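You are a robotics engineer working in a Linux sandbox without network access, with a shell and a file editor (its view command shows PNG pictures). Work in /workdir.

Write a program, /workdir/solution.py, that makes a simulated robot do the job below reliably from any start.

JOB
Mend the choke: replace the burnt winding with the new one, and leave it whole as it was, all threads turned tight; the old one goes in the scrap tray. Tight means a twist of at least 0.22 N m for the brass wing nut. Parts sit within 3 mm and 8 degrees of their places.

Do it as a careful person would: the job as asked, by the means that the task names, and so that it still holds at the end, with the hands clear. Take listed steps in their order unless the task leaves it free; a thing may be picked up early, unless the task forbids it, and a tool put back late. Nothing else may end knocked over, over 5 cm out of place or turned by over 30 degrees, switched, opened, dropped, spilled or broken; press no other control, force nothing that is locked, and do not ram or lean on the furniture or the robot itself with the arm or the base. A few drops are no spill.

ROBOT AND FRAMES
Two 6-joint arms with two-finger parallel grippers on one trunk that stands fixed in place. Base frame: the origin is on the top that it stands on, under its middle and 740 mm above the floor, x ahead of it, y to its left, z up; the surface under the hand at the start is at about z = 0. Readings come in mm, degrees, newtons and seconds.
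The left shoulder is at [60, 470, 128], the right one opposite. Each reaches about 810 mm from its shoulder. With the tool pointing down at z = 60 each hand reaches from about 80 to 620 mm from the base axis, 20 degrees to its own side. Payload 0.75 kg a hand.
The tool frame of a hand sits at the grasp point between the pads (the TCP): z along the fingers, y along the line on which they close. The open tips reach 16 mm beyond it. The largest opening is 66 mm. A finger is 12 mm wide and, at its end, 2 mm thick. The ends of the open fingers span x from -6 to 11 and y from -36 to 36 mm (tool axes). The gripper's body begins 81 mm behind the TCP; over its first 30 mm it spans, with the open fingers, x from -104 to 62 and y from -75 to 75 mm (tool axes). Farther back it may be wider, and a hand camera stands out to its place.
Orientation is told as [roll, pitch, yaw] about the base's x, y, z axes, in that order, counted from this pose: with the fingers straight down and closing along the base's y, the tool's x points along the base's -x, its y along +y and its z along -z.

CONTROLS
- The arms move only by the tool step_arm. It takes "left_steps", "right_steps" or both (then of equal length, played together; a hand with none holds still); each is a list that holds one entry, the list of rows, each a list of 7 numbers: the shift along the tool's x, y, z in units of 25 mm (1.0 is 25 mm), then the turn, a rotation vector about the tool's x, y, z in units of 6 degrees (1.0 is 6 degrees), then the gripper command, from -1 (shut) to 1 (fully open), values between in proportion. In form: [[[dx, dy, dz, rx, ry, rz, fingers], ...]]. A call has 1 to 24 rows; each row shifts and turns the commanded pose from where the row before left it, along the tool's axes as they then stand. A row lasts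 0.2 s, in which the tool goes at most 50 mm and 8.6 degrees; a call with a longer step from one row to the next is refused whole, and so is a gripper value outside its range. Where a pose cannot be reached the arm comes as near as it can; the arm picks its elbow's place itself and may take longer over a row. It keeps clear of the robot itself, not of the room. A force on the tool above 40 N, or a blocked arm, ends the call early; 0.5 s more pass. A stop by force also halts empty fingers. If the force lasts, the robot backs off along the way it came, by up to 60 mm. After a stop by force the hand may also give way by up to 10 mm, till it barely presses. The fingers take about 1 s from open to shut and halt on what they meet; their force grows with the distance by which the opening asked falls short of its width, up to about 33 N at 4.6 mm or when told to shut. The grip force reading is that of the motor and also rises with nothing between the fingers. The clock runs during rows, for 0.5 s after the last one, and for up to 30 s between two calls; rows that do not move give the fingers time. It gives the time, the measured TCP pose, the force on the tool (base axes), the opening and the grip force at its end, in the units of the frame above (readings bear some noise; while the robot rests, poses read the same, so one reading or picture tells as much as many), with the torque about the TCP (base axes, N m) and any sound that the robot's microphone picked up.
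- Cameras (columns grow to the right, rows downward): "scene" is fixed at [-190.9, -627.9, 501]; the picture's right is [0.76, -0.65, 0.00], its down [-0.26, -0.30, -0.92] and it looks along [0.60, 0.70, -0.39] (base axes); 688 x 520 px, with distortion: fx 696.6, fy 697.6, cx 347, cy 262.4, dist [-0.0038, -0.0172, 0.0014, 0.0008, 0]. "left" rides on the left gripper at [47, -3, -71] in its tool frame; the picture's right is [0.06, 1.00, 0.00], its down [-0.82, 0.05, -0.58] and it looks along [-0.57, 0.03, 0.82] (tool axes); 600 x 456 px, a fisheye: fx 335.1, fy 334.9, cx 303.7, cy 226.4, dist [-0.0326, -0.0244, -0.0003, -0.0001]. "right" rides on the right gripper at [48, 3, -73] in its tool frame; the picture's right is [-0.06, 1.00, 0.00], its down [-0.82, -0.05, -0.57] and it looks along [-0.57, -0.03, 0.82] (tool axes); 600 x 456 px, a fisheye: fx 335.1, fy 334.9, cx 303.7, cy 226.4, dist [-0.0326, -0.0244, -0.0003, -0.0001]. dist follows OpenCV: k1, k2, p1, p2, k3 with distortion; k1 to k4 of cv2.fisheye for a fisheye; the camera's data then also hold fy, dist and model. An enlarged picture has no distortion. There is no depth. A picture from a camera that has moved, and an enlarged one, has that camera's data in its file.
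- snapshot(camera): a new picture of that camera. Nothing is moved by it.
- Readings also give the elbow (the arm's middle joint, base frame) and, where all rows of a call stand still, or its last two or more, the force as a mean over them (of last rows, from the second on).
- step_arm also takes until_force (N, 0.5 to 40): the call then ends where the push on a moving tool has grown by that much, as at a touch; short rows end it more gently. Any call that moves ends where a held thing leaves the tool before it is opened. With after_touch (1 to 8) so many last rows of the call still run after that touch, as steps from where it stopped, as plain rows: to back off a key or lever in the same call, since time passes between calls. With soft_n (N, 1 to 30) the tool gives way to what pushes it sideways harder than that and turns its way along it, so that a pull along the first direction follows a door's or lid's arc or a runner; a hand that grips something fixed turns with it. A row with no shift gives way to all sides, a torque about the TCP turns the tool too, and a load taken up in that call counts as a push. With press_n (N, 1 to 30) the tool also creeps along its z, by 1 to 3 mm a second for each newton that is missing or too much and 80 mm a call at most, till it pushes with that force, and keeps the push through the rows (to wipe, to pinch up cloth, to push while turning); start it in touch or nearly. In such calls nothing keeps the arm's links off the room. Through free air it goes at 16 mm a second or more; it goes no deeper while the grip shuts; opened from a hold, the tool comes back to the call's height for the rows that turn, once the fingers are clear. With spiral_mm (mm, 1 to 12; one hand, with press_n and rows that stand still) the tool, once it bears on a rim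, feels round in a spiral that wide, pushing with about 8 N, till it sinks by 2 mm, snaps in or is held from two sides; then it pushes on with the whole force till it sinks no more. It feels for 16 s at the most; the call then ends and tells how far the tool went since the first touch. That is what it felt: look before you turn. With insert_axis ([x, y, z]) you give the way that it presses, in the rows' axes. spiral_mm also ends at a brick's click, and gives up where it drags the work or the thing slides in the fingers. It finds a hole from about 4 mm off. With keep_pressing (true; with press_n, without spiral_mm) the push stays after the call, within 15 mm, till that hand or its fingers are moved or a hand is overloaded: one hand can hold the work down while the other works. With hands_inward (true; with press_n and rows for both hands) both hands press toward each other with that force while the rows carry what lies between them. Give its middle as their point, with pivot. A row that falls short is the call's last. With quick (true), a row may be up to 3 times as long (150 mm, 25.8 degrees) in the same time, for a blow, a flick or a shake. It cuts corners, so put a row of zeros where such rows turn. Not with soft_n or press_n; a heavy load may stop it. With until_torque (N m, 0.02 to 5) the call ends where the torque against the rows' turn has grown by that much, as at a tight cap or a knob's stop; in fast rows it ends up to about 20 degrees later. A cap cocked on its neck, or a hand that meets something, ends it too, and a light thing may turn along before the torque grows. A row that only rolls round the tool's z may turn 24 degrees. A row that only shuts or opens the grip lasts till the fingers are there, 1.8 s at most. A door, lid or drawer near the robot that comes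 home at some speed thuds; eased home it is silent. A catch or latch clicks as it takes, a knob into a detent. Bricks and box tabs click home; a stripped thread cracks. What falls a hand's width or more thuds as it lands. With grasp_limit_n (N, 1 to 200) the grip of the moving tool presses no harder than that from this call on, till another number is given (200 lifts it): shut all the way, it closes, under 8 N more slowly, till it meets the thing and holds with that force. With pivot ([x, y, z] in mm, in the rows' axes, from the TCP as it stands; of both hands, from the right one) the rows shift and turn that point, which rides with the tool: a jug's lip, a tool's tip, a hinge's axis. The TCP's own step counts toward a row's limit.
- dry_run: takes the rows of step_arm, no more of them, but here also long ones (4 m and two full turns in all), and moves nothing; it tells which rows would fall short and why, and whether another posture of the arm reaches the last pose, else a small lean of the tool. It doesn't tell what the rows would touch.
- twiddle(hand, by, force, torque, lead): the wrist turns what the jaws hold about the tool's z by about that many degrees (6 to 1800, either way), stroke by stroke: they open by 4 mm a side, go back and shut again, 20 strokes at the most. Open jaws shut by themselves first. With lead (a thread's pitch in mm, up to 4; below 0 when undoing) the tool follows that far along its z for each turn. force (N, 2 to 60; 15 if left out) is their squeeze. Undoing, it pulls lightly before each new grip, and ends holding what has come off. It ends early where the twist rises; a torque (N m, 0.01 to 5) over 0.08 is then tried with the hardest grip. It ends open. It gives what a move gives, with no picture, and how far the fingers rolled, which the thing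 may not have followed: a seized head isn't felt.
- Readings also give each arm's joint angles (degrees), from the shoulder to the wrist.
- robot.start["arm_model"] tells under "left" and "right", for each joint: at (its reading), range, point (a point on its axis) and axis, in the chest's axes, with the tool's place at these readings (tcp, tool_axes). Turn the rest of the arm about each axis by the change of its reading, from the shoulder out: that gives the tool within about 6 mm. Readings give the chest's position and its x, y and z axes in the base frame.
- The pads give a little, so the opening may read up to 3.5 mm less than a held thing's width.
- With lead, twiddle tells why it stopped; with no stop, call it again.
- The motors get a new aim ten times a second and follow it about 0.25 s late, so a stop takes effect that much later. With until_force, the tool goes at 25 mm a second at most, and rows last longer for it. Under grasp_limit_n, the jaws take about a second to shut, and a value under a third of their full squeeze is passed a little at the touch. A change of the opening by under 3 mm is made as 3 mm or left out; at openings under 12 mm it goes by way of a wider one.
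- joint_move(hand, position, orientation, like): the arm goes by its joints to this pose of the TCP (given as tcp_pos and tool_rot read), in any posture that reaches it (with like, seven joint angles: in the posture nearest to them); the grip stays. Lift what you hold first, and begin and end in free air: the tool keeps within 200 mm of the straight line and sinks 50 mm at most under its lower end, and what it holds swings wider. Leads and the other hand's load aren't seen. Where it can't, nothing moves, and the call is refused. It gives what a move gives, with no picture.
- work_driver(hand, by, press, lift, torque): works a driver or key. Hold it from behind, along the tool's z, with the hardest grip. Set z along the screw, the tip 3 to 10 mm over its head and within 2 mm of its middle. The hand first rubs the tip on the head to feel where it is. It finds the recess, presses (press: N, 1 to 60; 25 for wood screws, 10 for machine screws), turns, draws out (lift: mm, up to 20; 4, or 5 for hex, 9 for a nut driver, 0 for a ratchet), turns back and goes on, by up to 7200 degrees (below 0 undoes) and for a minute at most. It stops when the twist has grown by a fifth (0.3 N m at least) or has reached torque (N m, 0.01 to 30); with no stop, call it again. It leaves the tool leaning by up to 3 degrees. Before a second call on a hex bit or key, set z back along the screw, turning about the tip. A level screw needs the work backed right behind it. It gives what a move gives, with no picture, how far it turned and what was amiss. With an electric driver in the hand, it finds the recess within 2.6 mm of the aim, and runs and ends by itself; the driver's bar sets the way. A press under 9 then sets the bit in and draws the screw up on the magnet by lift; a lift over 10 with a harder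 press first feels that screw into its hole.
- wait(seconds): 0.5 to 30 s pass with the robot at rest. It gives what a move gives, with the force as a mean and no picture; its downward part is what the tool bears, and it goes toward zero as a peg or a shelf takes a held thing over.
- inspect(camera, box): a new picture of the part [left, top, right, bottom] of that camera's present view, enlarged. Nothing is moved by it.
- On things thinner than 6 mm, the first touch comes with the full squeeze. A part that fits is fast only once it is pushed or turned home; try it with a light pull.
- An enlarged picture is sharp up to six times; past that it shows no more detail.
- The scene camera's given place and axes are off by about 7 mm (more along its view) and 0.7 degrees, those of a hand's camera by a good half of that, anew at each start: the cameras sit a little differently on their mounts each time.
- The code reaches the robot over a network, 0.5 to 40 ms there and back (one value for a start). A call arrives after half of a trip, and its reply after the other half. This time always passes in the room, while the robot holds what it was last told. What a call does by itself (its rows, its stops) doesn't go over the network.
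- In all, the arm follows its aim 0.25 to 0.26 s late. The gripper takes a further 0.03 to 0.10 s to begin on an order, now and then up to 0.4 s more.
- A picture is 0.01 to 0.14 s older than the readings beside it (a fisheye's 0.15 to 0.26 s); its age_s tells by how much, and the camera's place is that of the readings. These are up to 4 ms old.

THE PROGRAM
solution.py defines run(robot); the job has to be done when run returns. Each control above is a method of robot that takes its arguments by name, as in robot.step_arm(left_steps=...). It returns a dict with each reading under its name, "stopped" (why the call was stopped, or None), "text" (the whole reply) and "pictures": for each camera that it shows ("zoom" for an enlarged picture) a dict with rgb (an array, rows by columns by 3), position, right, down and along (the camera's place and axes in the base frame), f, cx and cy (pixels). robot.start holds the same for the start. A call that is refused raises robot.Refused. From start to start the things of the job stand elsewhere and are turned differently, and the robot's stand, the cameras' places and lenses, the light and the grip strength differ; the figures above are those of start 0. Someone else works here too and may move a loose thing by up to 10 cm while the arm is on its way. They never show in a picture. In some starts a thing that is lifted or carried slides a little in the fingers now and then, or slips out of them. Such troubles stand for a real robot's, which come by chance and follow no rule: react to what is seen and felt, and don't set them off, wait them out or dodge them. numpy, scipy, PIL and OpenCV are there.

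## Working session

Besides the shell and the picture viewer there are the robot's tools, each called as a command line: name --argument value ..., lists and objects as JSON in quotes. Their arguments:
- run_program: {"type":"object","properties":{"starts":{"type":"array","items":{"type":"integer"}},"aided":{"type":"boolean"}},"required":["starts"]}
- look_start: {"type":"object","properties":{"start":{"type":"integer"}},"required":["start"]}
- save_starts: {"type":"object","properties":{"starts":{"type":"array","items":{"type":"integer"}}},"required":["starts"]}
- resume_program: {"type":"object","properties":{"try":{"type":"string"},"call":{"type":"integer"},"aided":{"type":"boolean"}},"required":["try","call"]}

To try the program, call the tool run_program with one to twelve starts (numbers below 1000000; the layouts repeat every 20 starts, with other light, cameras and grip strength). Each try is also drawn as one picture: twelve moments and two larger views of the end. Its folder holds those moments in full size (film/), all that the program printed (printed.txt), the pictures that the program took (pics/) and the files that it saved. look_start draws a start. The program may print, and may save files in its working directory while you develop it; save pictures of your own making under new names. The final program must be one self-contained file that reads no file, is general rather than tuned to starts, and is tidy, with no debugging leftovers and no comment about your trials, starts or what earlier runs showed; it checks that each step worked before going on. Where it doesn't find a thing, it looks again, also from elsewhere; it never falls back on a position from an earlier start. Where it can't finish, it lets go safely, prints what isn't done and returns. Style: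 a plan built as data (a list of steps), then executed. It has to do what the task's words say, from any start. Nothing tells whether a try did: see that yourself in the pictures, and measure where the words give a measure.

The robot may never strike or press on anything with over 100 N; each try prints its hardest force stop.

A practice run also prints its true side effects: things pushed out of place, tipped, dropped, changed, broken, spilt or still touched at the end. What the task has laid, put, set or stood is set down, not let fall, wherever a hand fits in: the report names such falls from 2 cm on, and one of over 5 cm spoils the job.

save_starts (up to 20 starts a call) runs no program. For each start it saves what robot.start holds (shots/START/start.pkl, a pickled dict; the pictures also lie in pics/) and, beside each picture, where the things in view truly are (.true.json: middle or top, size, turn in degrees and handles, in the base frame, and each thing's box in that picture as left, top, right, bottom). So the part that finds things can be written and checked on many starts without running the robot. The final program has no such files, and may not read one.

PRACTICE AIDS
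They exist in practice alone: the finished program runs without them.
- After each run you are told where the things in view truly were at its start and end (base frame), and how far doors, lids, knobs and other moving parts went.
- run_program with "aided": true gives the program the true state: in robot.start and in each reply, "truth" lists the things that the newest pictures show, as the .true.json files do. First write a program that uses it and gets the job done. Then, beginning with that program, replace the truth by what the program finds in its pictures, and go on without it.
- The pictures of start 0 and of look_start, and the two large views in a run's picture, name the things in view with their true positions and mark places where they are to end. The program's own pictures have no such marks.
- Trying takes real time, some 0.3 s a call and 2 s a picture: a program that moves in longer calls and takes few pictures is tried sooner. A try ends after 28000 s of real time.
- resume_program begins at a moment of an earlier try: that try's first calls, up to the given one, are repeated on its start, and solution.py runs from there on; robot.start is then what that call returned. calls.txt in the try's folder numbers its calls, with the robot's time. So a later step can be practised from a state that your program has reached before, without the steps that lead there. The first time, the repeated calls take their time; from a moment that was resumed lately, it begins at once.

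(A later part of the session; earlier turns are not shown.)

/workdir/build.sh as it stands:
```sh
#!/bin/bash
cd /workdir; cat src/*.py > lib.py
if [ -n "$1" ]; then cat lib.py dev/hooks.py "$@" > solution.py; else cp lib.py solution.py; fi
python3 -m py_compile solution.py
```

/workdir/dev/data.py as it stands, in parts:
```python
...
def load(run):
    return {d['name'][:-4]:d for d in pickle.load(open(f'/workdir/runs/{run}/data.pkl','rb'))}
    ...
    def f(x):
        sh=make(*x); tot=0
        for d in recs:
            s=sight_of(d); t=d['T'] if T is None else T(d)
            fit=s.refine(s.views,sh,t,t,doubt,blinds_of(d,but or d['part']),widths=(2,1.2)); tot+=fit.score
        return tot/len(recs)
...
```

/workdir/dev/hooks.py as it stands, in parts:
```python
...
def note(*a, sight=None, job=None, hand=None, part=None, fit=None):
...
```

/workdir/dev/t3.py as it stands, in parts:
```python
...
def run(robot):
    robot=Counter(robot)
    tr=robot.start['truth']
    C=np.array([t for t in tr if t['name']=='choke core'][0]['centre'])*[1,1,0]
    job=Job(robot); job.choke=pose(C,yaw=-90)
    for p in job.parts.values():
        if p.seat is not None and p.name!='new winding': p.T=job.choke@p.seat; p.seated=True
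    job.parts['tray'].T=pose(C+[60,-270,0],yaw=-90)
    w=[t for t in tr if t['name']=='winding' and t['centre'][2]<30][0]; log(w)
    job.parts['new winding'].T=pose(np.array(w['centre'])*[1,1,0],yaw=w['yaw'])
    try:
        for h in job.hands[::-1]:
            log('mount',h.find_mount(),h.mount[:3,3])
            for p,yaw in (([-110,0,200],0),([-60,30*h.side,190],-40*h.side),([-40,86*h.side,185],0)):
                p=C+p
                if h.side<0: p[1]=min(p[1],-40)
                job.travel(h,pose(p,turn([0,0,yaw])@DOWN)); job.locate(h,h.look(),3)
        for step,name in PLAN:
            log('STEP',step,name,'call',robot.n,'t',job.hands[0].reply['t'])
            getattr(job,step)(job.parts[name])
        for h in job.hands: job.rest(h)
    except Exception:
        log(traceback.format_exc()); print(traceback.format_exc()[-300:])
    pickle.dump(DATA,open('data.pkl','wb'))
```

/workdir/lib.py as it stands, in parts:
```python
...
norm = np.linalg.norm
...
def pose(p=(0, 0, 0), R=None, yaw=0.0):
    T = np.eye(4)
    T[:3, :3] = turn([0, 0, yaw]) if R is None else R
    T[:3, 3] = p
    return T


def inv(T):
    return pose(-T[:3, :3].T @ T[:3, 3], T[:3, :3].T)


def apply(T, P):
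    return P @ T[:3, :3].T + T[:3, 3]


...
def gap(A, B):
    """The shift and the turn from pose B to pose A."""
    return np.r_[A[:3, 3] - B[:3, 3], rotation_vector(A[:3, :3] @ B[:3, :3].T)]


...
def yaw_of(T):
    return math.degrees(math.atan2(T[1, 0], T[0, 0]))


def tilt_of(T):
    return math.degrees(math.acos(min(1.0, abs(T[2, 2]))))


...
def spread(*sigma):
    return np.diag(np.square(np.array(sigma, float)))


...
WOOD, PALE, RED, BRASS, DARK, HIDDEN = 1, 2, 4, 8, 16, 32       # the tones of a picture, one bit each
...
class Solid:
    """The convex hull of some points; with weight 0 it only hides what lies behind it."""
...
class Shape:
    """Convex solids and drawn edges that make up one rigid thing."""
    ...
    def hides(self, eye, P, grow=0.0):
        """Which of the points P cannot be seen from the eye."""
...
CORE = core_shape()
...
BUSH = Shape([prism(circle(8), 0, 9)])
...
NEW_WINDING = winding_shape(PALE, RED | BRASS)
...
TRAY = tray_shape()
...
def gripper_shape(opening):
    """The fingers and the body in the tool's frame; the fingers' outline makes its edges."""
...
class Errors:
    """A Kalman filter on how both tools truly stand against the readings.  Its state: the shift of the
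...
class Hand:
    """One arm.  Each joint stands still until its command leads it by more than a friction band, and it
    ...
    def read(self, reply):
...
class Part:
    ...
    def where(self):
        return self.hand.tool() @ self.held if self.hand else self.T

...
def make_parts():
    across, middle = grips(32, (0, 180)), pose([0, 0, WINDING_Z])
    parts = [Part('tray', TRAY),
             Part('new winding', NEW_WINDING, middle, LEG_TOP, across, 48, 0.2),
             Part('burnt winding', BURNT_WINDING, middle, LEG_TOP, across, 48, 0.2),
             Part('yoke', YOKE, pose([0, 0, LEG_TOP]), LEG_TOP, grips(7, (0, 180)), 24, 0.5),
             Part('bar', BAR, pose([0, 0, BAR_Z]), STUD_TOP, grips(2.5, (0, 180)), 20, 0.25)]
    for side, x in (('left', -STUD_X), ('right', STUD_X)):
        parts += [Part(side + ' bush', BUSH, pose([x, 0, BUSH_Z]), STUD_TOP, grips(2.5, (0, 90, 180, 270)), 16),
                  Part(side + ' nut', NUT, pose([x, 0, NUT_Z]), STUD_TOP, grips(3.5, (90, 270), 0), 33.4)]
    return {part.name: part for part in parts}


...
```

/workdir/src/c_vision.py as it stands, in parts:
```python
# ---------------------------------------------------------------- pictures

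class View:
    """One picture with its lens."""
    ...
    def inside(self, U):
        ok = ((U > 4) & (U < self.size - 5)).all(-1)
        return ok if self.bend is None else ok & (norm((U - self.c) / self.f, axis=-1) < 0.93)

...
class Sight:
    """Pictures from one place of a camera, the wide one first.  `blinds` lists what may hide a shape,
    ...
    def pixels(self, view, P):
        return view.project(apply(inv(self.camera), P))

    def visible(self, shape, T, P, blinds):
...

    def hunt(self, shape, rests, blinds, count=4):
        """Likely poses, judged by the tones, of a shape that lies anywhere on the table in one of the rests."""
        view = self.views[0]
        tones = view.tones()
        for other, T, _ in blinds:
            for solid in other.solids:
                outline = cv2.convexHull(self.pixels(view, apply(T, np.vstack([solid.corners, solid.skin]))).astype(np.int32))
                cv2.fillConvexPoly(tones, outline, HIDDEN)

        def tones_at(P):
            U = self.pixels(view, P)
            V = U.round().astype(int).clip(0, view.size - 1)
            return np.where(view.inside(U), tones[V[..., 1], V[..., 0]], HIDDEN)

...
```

View /tmp/m.png

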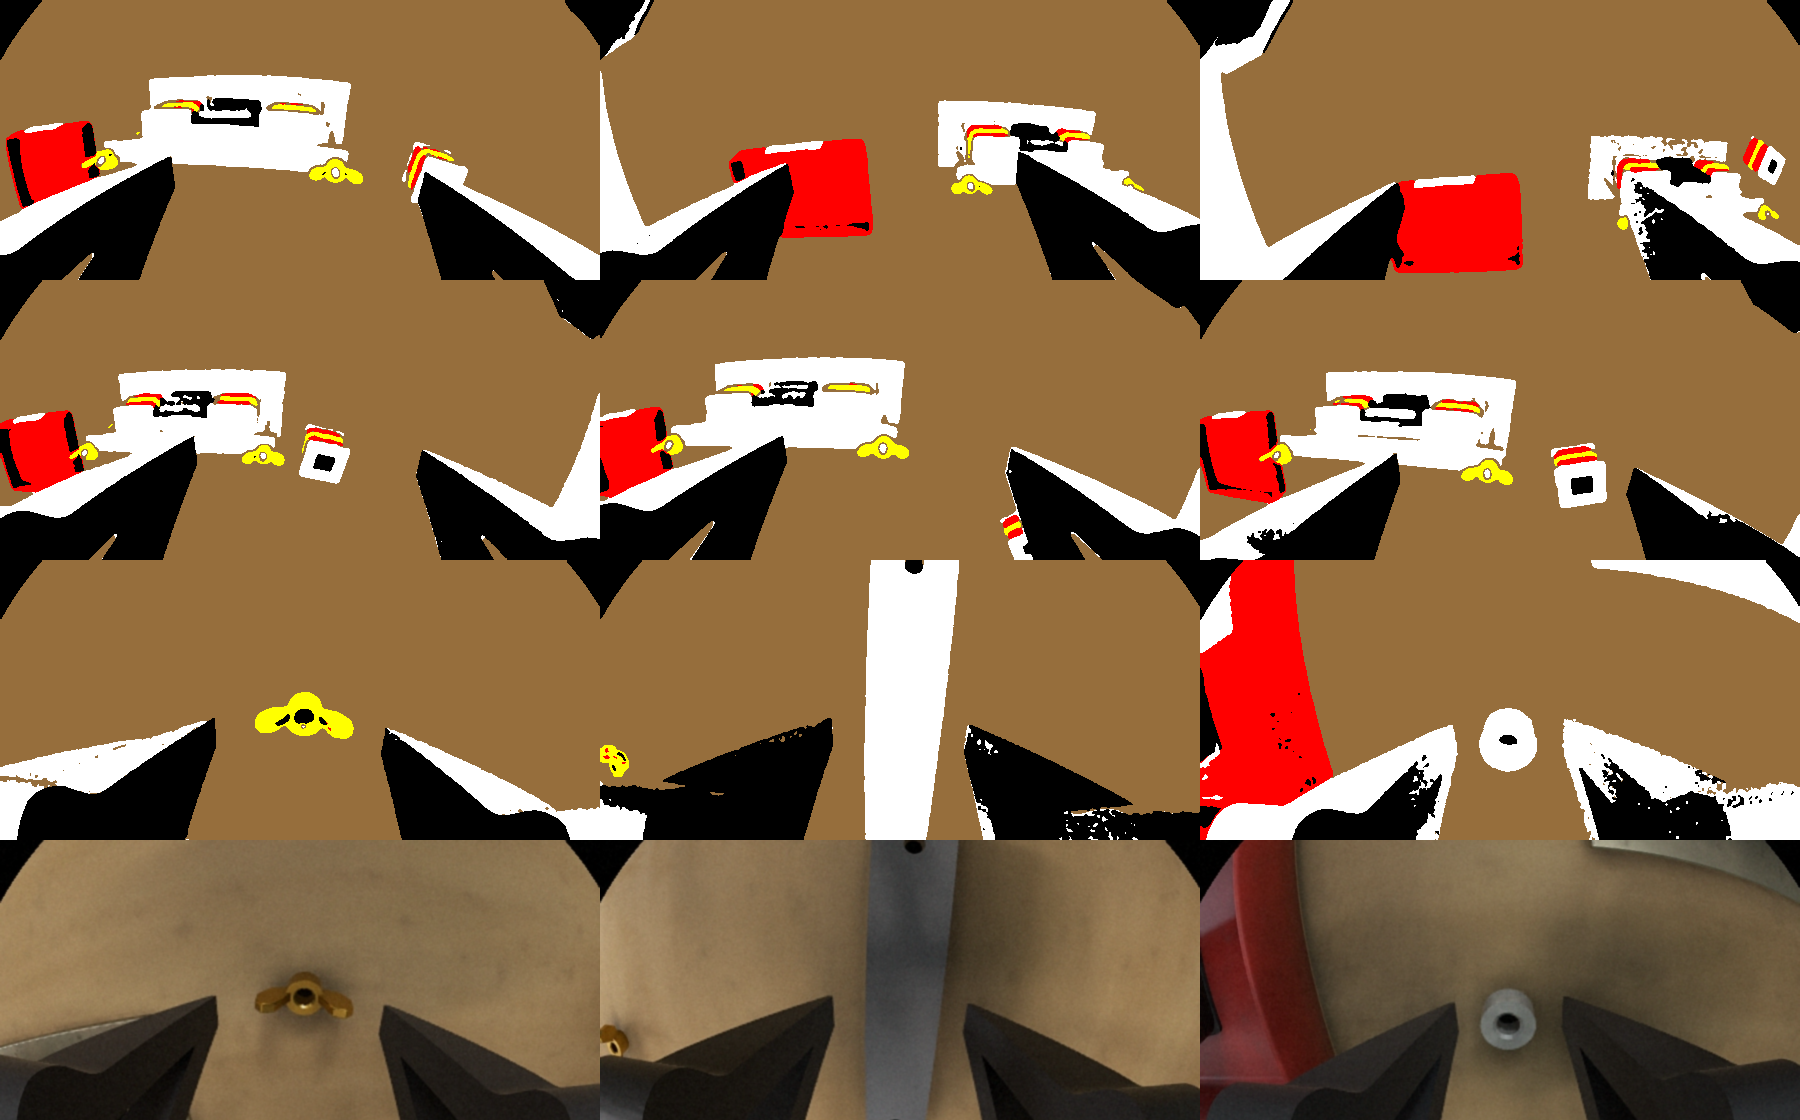

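```bash
cd /workdir; python3 - <<'E'
p='src/c_vision.py'; s=open(p).read()
a=s.index('    def hunt(')
s=s[:a]+'''    def tones_at(self, tones, P):
        U = self.pixels(self.views[0], P)
        V = U.round().astype(int).clip(0, self.views[0].size - 1)
        return np.where(self.views[0].inside(U), tones[V[..., 1], V[..., 0]], HIDDEN)

    def unexplained(self, blinds):
        """The picture's tones, with all that is known blotted out."""
        view = self.views[0]
        tones = view.tones()
        for shape, T, _ in blinds:
            for solid in shape.solids:
                U = self.pixels(view, apply(T, np.vstack([solid.corners, solid.skin])))
                outline = cv2.convexHull(U.astype(np.int32))
                cv2.fillConvexPoly(tones, outline, HIDDEN)
                cv2.polylines(tones, [outline], True, HIDDEN, 5)
        return tones

    def hunt(self, shape, rests, tones, count=4):
        """Likely poses, judged by the tones, of a shape that lies anywhere on the table in one of the rests."""
        step = min(8, shape.radius / 4)
        places = table_grid(np.arange(110, 620, step), np.arange(-440, 441, step))
        places = places[self.tones_at(tones, places + [0, 0, shape.middle[2]]) & np.bitwise_or.reduce(shape.tones) > 0]
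        near, found = table_grid(*[np.linspace(-1.6, 1.6, 31) * (shape.radius + 8)] * 2), []
        for rest in rests if len(places) else ():
            eye = apply(inv(rest), self.camera[:3, 3] - np.median(places, 0))
            front = np.flatnonzero(self.visible(shape, pose(np.median(places, 0)) @ rest, shape.points, ()))
            front = front[::len(front) // 80 + 1]
            ring = near[shape.hides(eye, apply(inv(rest), near), 12) & ~shape.hides(eye, apply(inv(rest), near), 3)]
            seen = self.tones_at(tones, places[:, None] + apply(rest, shape.points[front]))
            around = self.tones_at(tones, places[:, None] + ring[::len(ring) // 50 + 1])
            score = ((seen & shape.tones[front] > 0) * 1.0 - (seen == WOOD)).mean(1) + 0.5 * (around == WOOD).mean(1)
            found += [(score[k], pose(places[k]) @ rest) for k in np.argsort(-score)[:60] if score[k] > 0.45]
        best = []
        for _, T in sorted(found, key=lambda f: -f[0]):
            if len(best) < count and all(norm(gap(T, B)[:3]) > shape.radius / 2 or norm(gap(T, B)[3:]) > 20 for B in best):
                best.append(T)
        return best

    def find(self, shape, rests, blinds, height=2.0, tilt=0.7):
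        """The pose of a shape that lies anywhere in view, or None; so unsure are its height and tilt."""
        tones, fits = self.unexplained(blinds), []
        for T in self.hunt(shape, rests, tones):
            reach = min(10, shape.radius / 3)
            for share in (1, 0.7, 0.4):
                doubt = spread(reach, reach, height, tilt, tilt, 0.01 if shape is BUSH else 9) * share ** 2
                fit = self.fit(shape, T, pose(apply(T, shape.middle)), doubt, blinds, 2)
                T = fit.T
            front = self.visible(shape, T, shape.points, ())
            share = (self.tones_at(tones, apply(T, shape.points[front])) & shape.tones[front] > 0).mean()
            note('    candidate', fit.score, fit.amount, share, T[:3, 3], yaw_of(T))
            if fit.score > 0.6 and share > 0.5 and tilt_of(T @ inv(rests[0])) < 9:
                fits.append(fit)
                if fit.score > 0.68 and shape.radius > 100:
                    break
        return max(fits, key=lambda f: f.score).T if fits else None


def table_grid(xs, ys):
    x, y = np.meshgrid(xs, ys)
    return np.c_[x.ravel(), y.ravel(), np.zeros(x.size)]


'''
open(p,'w').write(s)
E
./build.sh; cat > /tmp/h.py <<'E'
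import sys,time,json; sys.path.insert(0,'/workdir/dev')
from data import *
import lib
C=[]; lib.note=lambda *a,**k: C.append('%.2f/%.2f'%(a[1],a[3]))
P=make_parts()
solids=list(CORE.solids)
for n,p in P.items():
    if p.seat is not None and n!='new winding': solids+=[Solid(apply(p.seat,s.corners),s.weight,s.tone) for s in p.shape.solids]
ALL=Shape(solids)
for s in range(int(sys.argv[1]),int(sys.argv[2])):
  st=pickle.load(open(f'shots/{s}/start.pkl','rb'))
  tr=json.load(open(f'shots/{s}/pics/000_left.true.json'))['things']+json.load(open(f'shots/{s}/pics/000_scene.true.json'))['things']
  class R: start=st
  for h in ('left','right'):
    H=Hand(R,h,Errors()); v=View(st['pictures'][h]); sg=Sight(v,v.told)
    bl=[(gripper_shape(66),H.told,1.2)]; out=[s,h[0]]
    for nm,sh,tn in (('choke',ALL,'choke core'),('tray',TRAY,'scrap tray'),('w',NEW_WINDING,'winding')):
        C.clear(); T=sg.find(sh,[pose(yaw=y) for y in range(-180,0,15)],bl,10,3)
        out+=['|',nm,max(C) if C else '',len(C)]
        if T is None: continue
        t=[t for t in tr if t['name']==tn and 'centre' in t and (nm!='w' or t['centre'][2]<30)]
        e=(T[:2,3]-t[0]['centre'][:2]).round().astype(int).tolist() if t else '?'
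        out+=[e,int((yaw_of(T)-(t[0]['yaw'] if t else 0)+90)%180-90)]
        bl=bl+[(sh,T,0)]
    print(*out,flush=True)
E
time (python3 /tmp/h.py 10 20 > /tmp/o2 2>&1 &  python3 /tmp/h.py 0 10 > /tmp/o1 2>&1; wait); cat /tmp/o1 /tmp/o2
```

```text
0 l | choke 0.76/0.57 1 [-4, -23] 0 | tray 0.79/0.29 3 | w 0.78/0.52 4 [-4, -22] 0
0 r | choke 0.75/0.41 3 | tray 0.76/0.49 4 | w 0.66/0.61 4 [-159, -85] 23
1 l | choke 0.66/0.64 1 [-5, -15] -1 | tray 0.74/0.30 4 | w 0.45/0.22 4
1 r | choke 0.71/0.58 1 [14, 8] -3 | tray 0.78/0.54 1 [-1, 5] -3 | w  0
2 l | choke 0.78/0.62 1 [3, 7] 0 | tray 0.85/0.50 2 [2, 4] 0 | w  0
2 r | choke 0.75/0.40 3 | tray 0.78/0.66 1 [-7, 7] -3 | w 0.70/0.74 4 [149, -143] -71
3 l | choke 0.78/0.46 1 | tray 0.85/0.34 2 | w 0.61/0.65 4 [-113, -8] -67
3 r | choke 0.79/0.56 1 [5, 2] -4 | tray 0.80/0.63 1 [-16, -2] -4 | w  0
4 l | choke 0.75/0.67 1 [-5, -1] -4 | tray 0.75/0.51 3 [-35, -25] -6 | w 0.85/0.69 4 [12, -7] -4
4 r | choke 0.77/0.62 1 [-7, -15] -1 | tray 0.78/0.38 4 | w 0.38/0.34 4
5 l | choke 0.76/0.59 1 [10, 8] -1 | tray 0.81/0.63 1 [2, 6] 0 | w 0.84/0.75 4 [17, 4] -1
5 r | choke 0.75/0.50 1 [-15, 7] -6 | tray 0.78/0.68 1 [-44, 2] -6 | w 0.15/0.41 4
6 l | choke 0.78/0.69 1 [-6, 11] 1 | tray 0.84/0.52 3 [2, 18] 1 | w  0
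6 r | choke 0.71/0.56 2 [-4, -10] 5 | tray 0.73/0.42 4 | w 0.54/0.35 4
7 l | choke 0.78/0.65 1 [5, 8] -3 | tray 0.83/0.31 3 | w 0.84/0.74 4 [19, 8] -3
7 r | choke 0.73/0.45 2 | tray 0.79/0.43 4 | w 0.66/0.67 4 [-38, -217] -23
8 l | choke 0.76/0.62 1 [-1, -16] -2 | tray 0.86/0.54 1 [-11, -16] -2 | w 0.83/0.61 4 [8, -24] -3
8 r | choke 0.69/0.47 2 | tray 0.76/0.61 1 [20, -5] 2 | w 0.41/0.58 4
9 l | choke 0.76/0.65 1 [-20, -18] -1 | tray  0 | w 0.82/0.72 4 [-10, -25] -2
9 r | choke 0.70/0.58 1 [-10, -4] 3 | tray 0.73/0.35 4 | w 0.45/0.44 4
10 l | choke 0.80/0.66 1 [5, 8] 5 | tray 0.84/0.44 4 | w 0.54/0.07 4
10 r | choke 0.71/0.48 2 | tray 0.73/0.40 4 | w 0.70/0.52 4 [-190, -261] -81
11 l | choke 0.76/0.69 1 [-17, 3] 0 | tray 0.73/0.41 4 | w 0.84/0.77 4 [-14, 7] 0
11 r | choke 0.70/0.56 1 [10, 4] -3 | tray 0.78/0.66 1 [-6, 0] -3 | w  0
12 l | choke 0.76/0.66 1 [-24, -10] -2 | tray 0.78/0.33 4 | w 0.85/0.66 4 [-15, -9] -1
12 r | choke 0.64/0.54 1 [-6, 10] 0 | tray 0.77/0.50 1 [-7, 9] -1 | w  0
13 l | choke 0.74/0.64 1 [1, -7] -1 | tray 0.84/0.25 2 | w 0.83/0.61 4 [13, -17] -1
13 r | choke 0.71/0.42 2 | tray 0.76/0.43 4 | w 0.69/0.68 4 [-155, -58] -12
14 l | choke 0.75/0.65 2 [8, 4] -2 | tray 0.79/0.32 4 | w 0.85/0.72 4 [19, 1] -2
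14 r | choke 0.80/0.33 2 | tray 0.79/0.35 4 | w 0.71/0.66 4 [-137, -168] 75
15 l | choke 0.71/0.67 1 [-6, 3] 2 | tray  0 | w 0.54/0.11 4
15 r | choke 0.65/0.59 3 [2, -9] 1 | tray 0.75/0.47 3 [10, -9] 2 | w  0
16 l | choke 0.77/0.66 1 [1, 13] -1 | tray 0.81/0.20 4 | w 0.81/0.43 4
16 r | choke 0.72/0.47 4 | tray 0.76/0.59 1 [-8, 23] 1 | w 0.70/0.78 4 [-45, -214] 8
17 l | choke 0.70/0.52 1 [-14, 4] -1 | tray 0.81/0.34 3 | w 0.80/0.68 4 [-8, 2] -1
17 r | choke 0.71/0.40 3 | tray 0.77/0.57 1 [-14, 12] 0 | w 0.84/0.63 4 [-2, 26] -1
18 l | choke 0.75/0.71 1 [-12, 6] -4 | tray 0.73/0.44 4 | w 0.52/0.12 4
18 r | choke 0.20/0.10 2 | tray 0.82/0.64 1 [19, 7] 0 | w 0.86/0.70 4 [21, 19] 0
19 l | choke 0.73/0.66 2 [5, -14] 4 | tray 0.79/0.32 1 | w 0.80/0.65 4 [1, -1] 6
19 r | choke 0.67/0.57 3 [-7, -13] 0 | tray 0.76/0.59 1 [-5, -13] 0 | w  0
real	1m17.723s
user	2m23.987s
sys	0m5.063s
```

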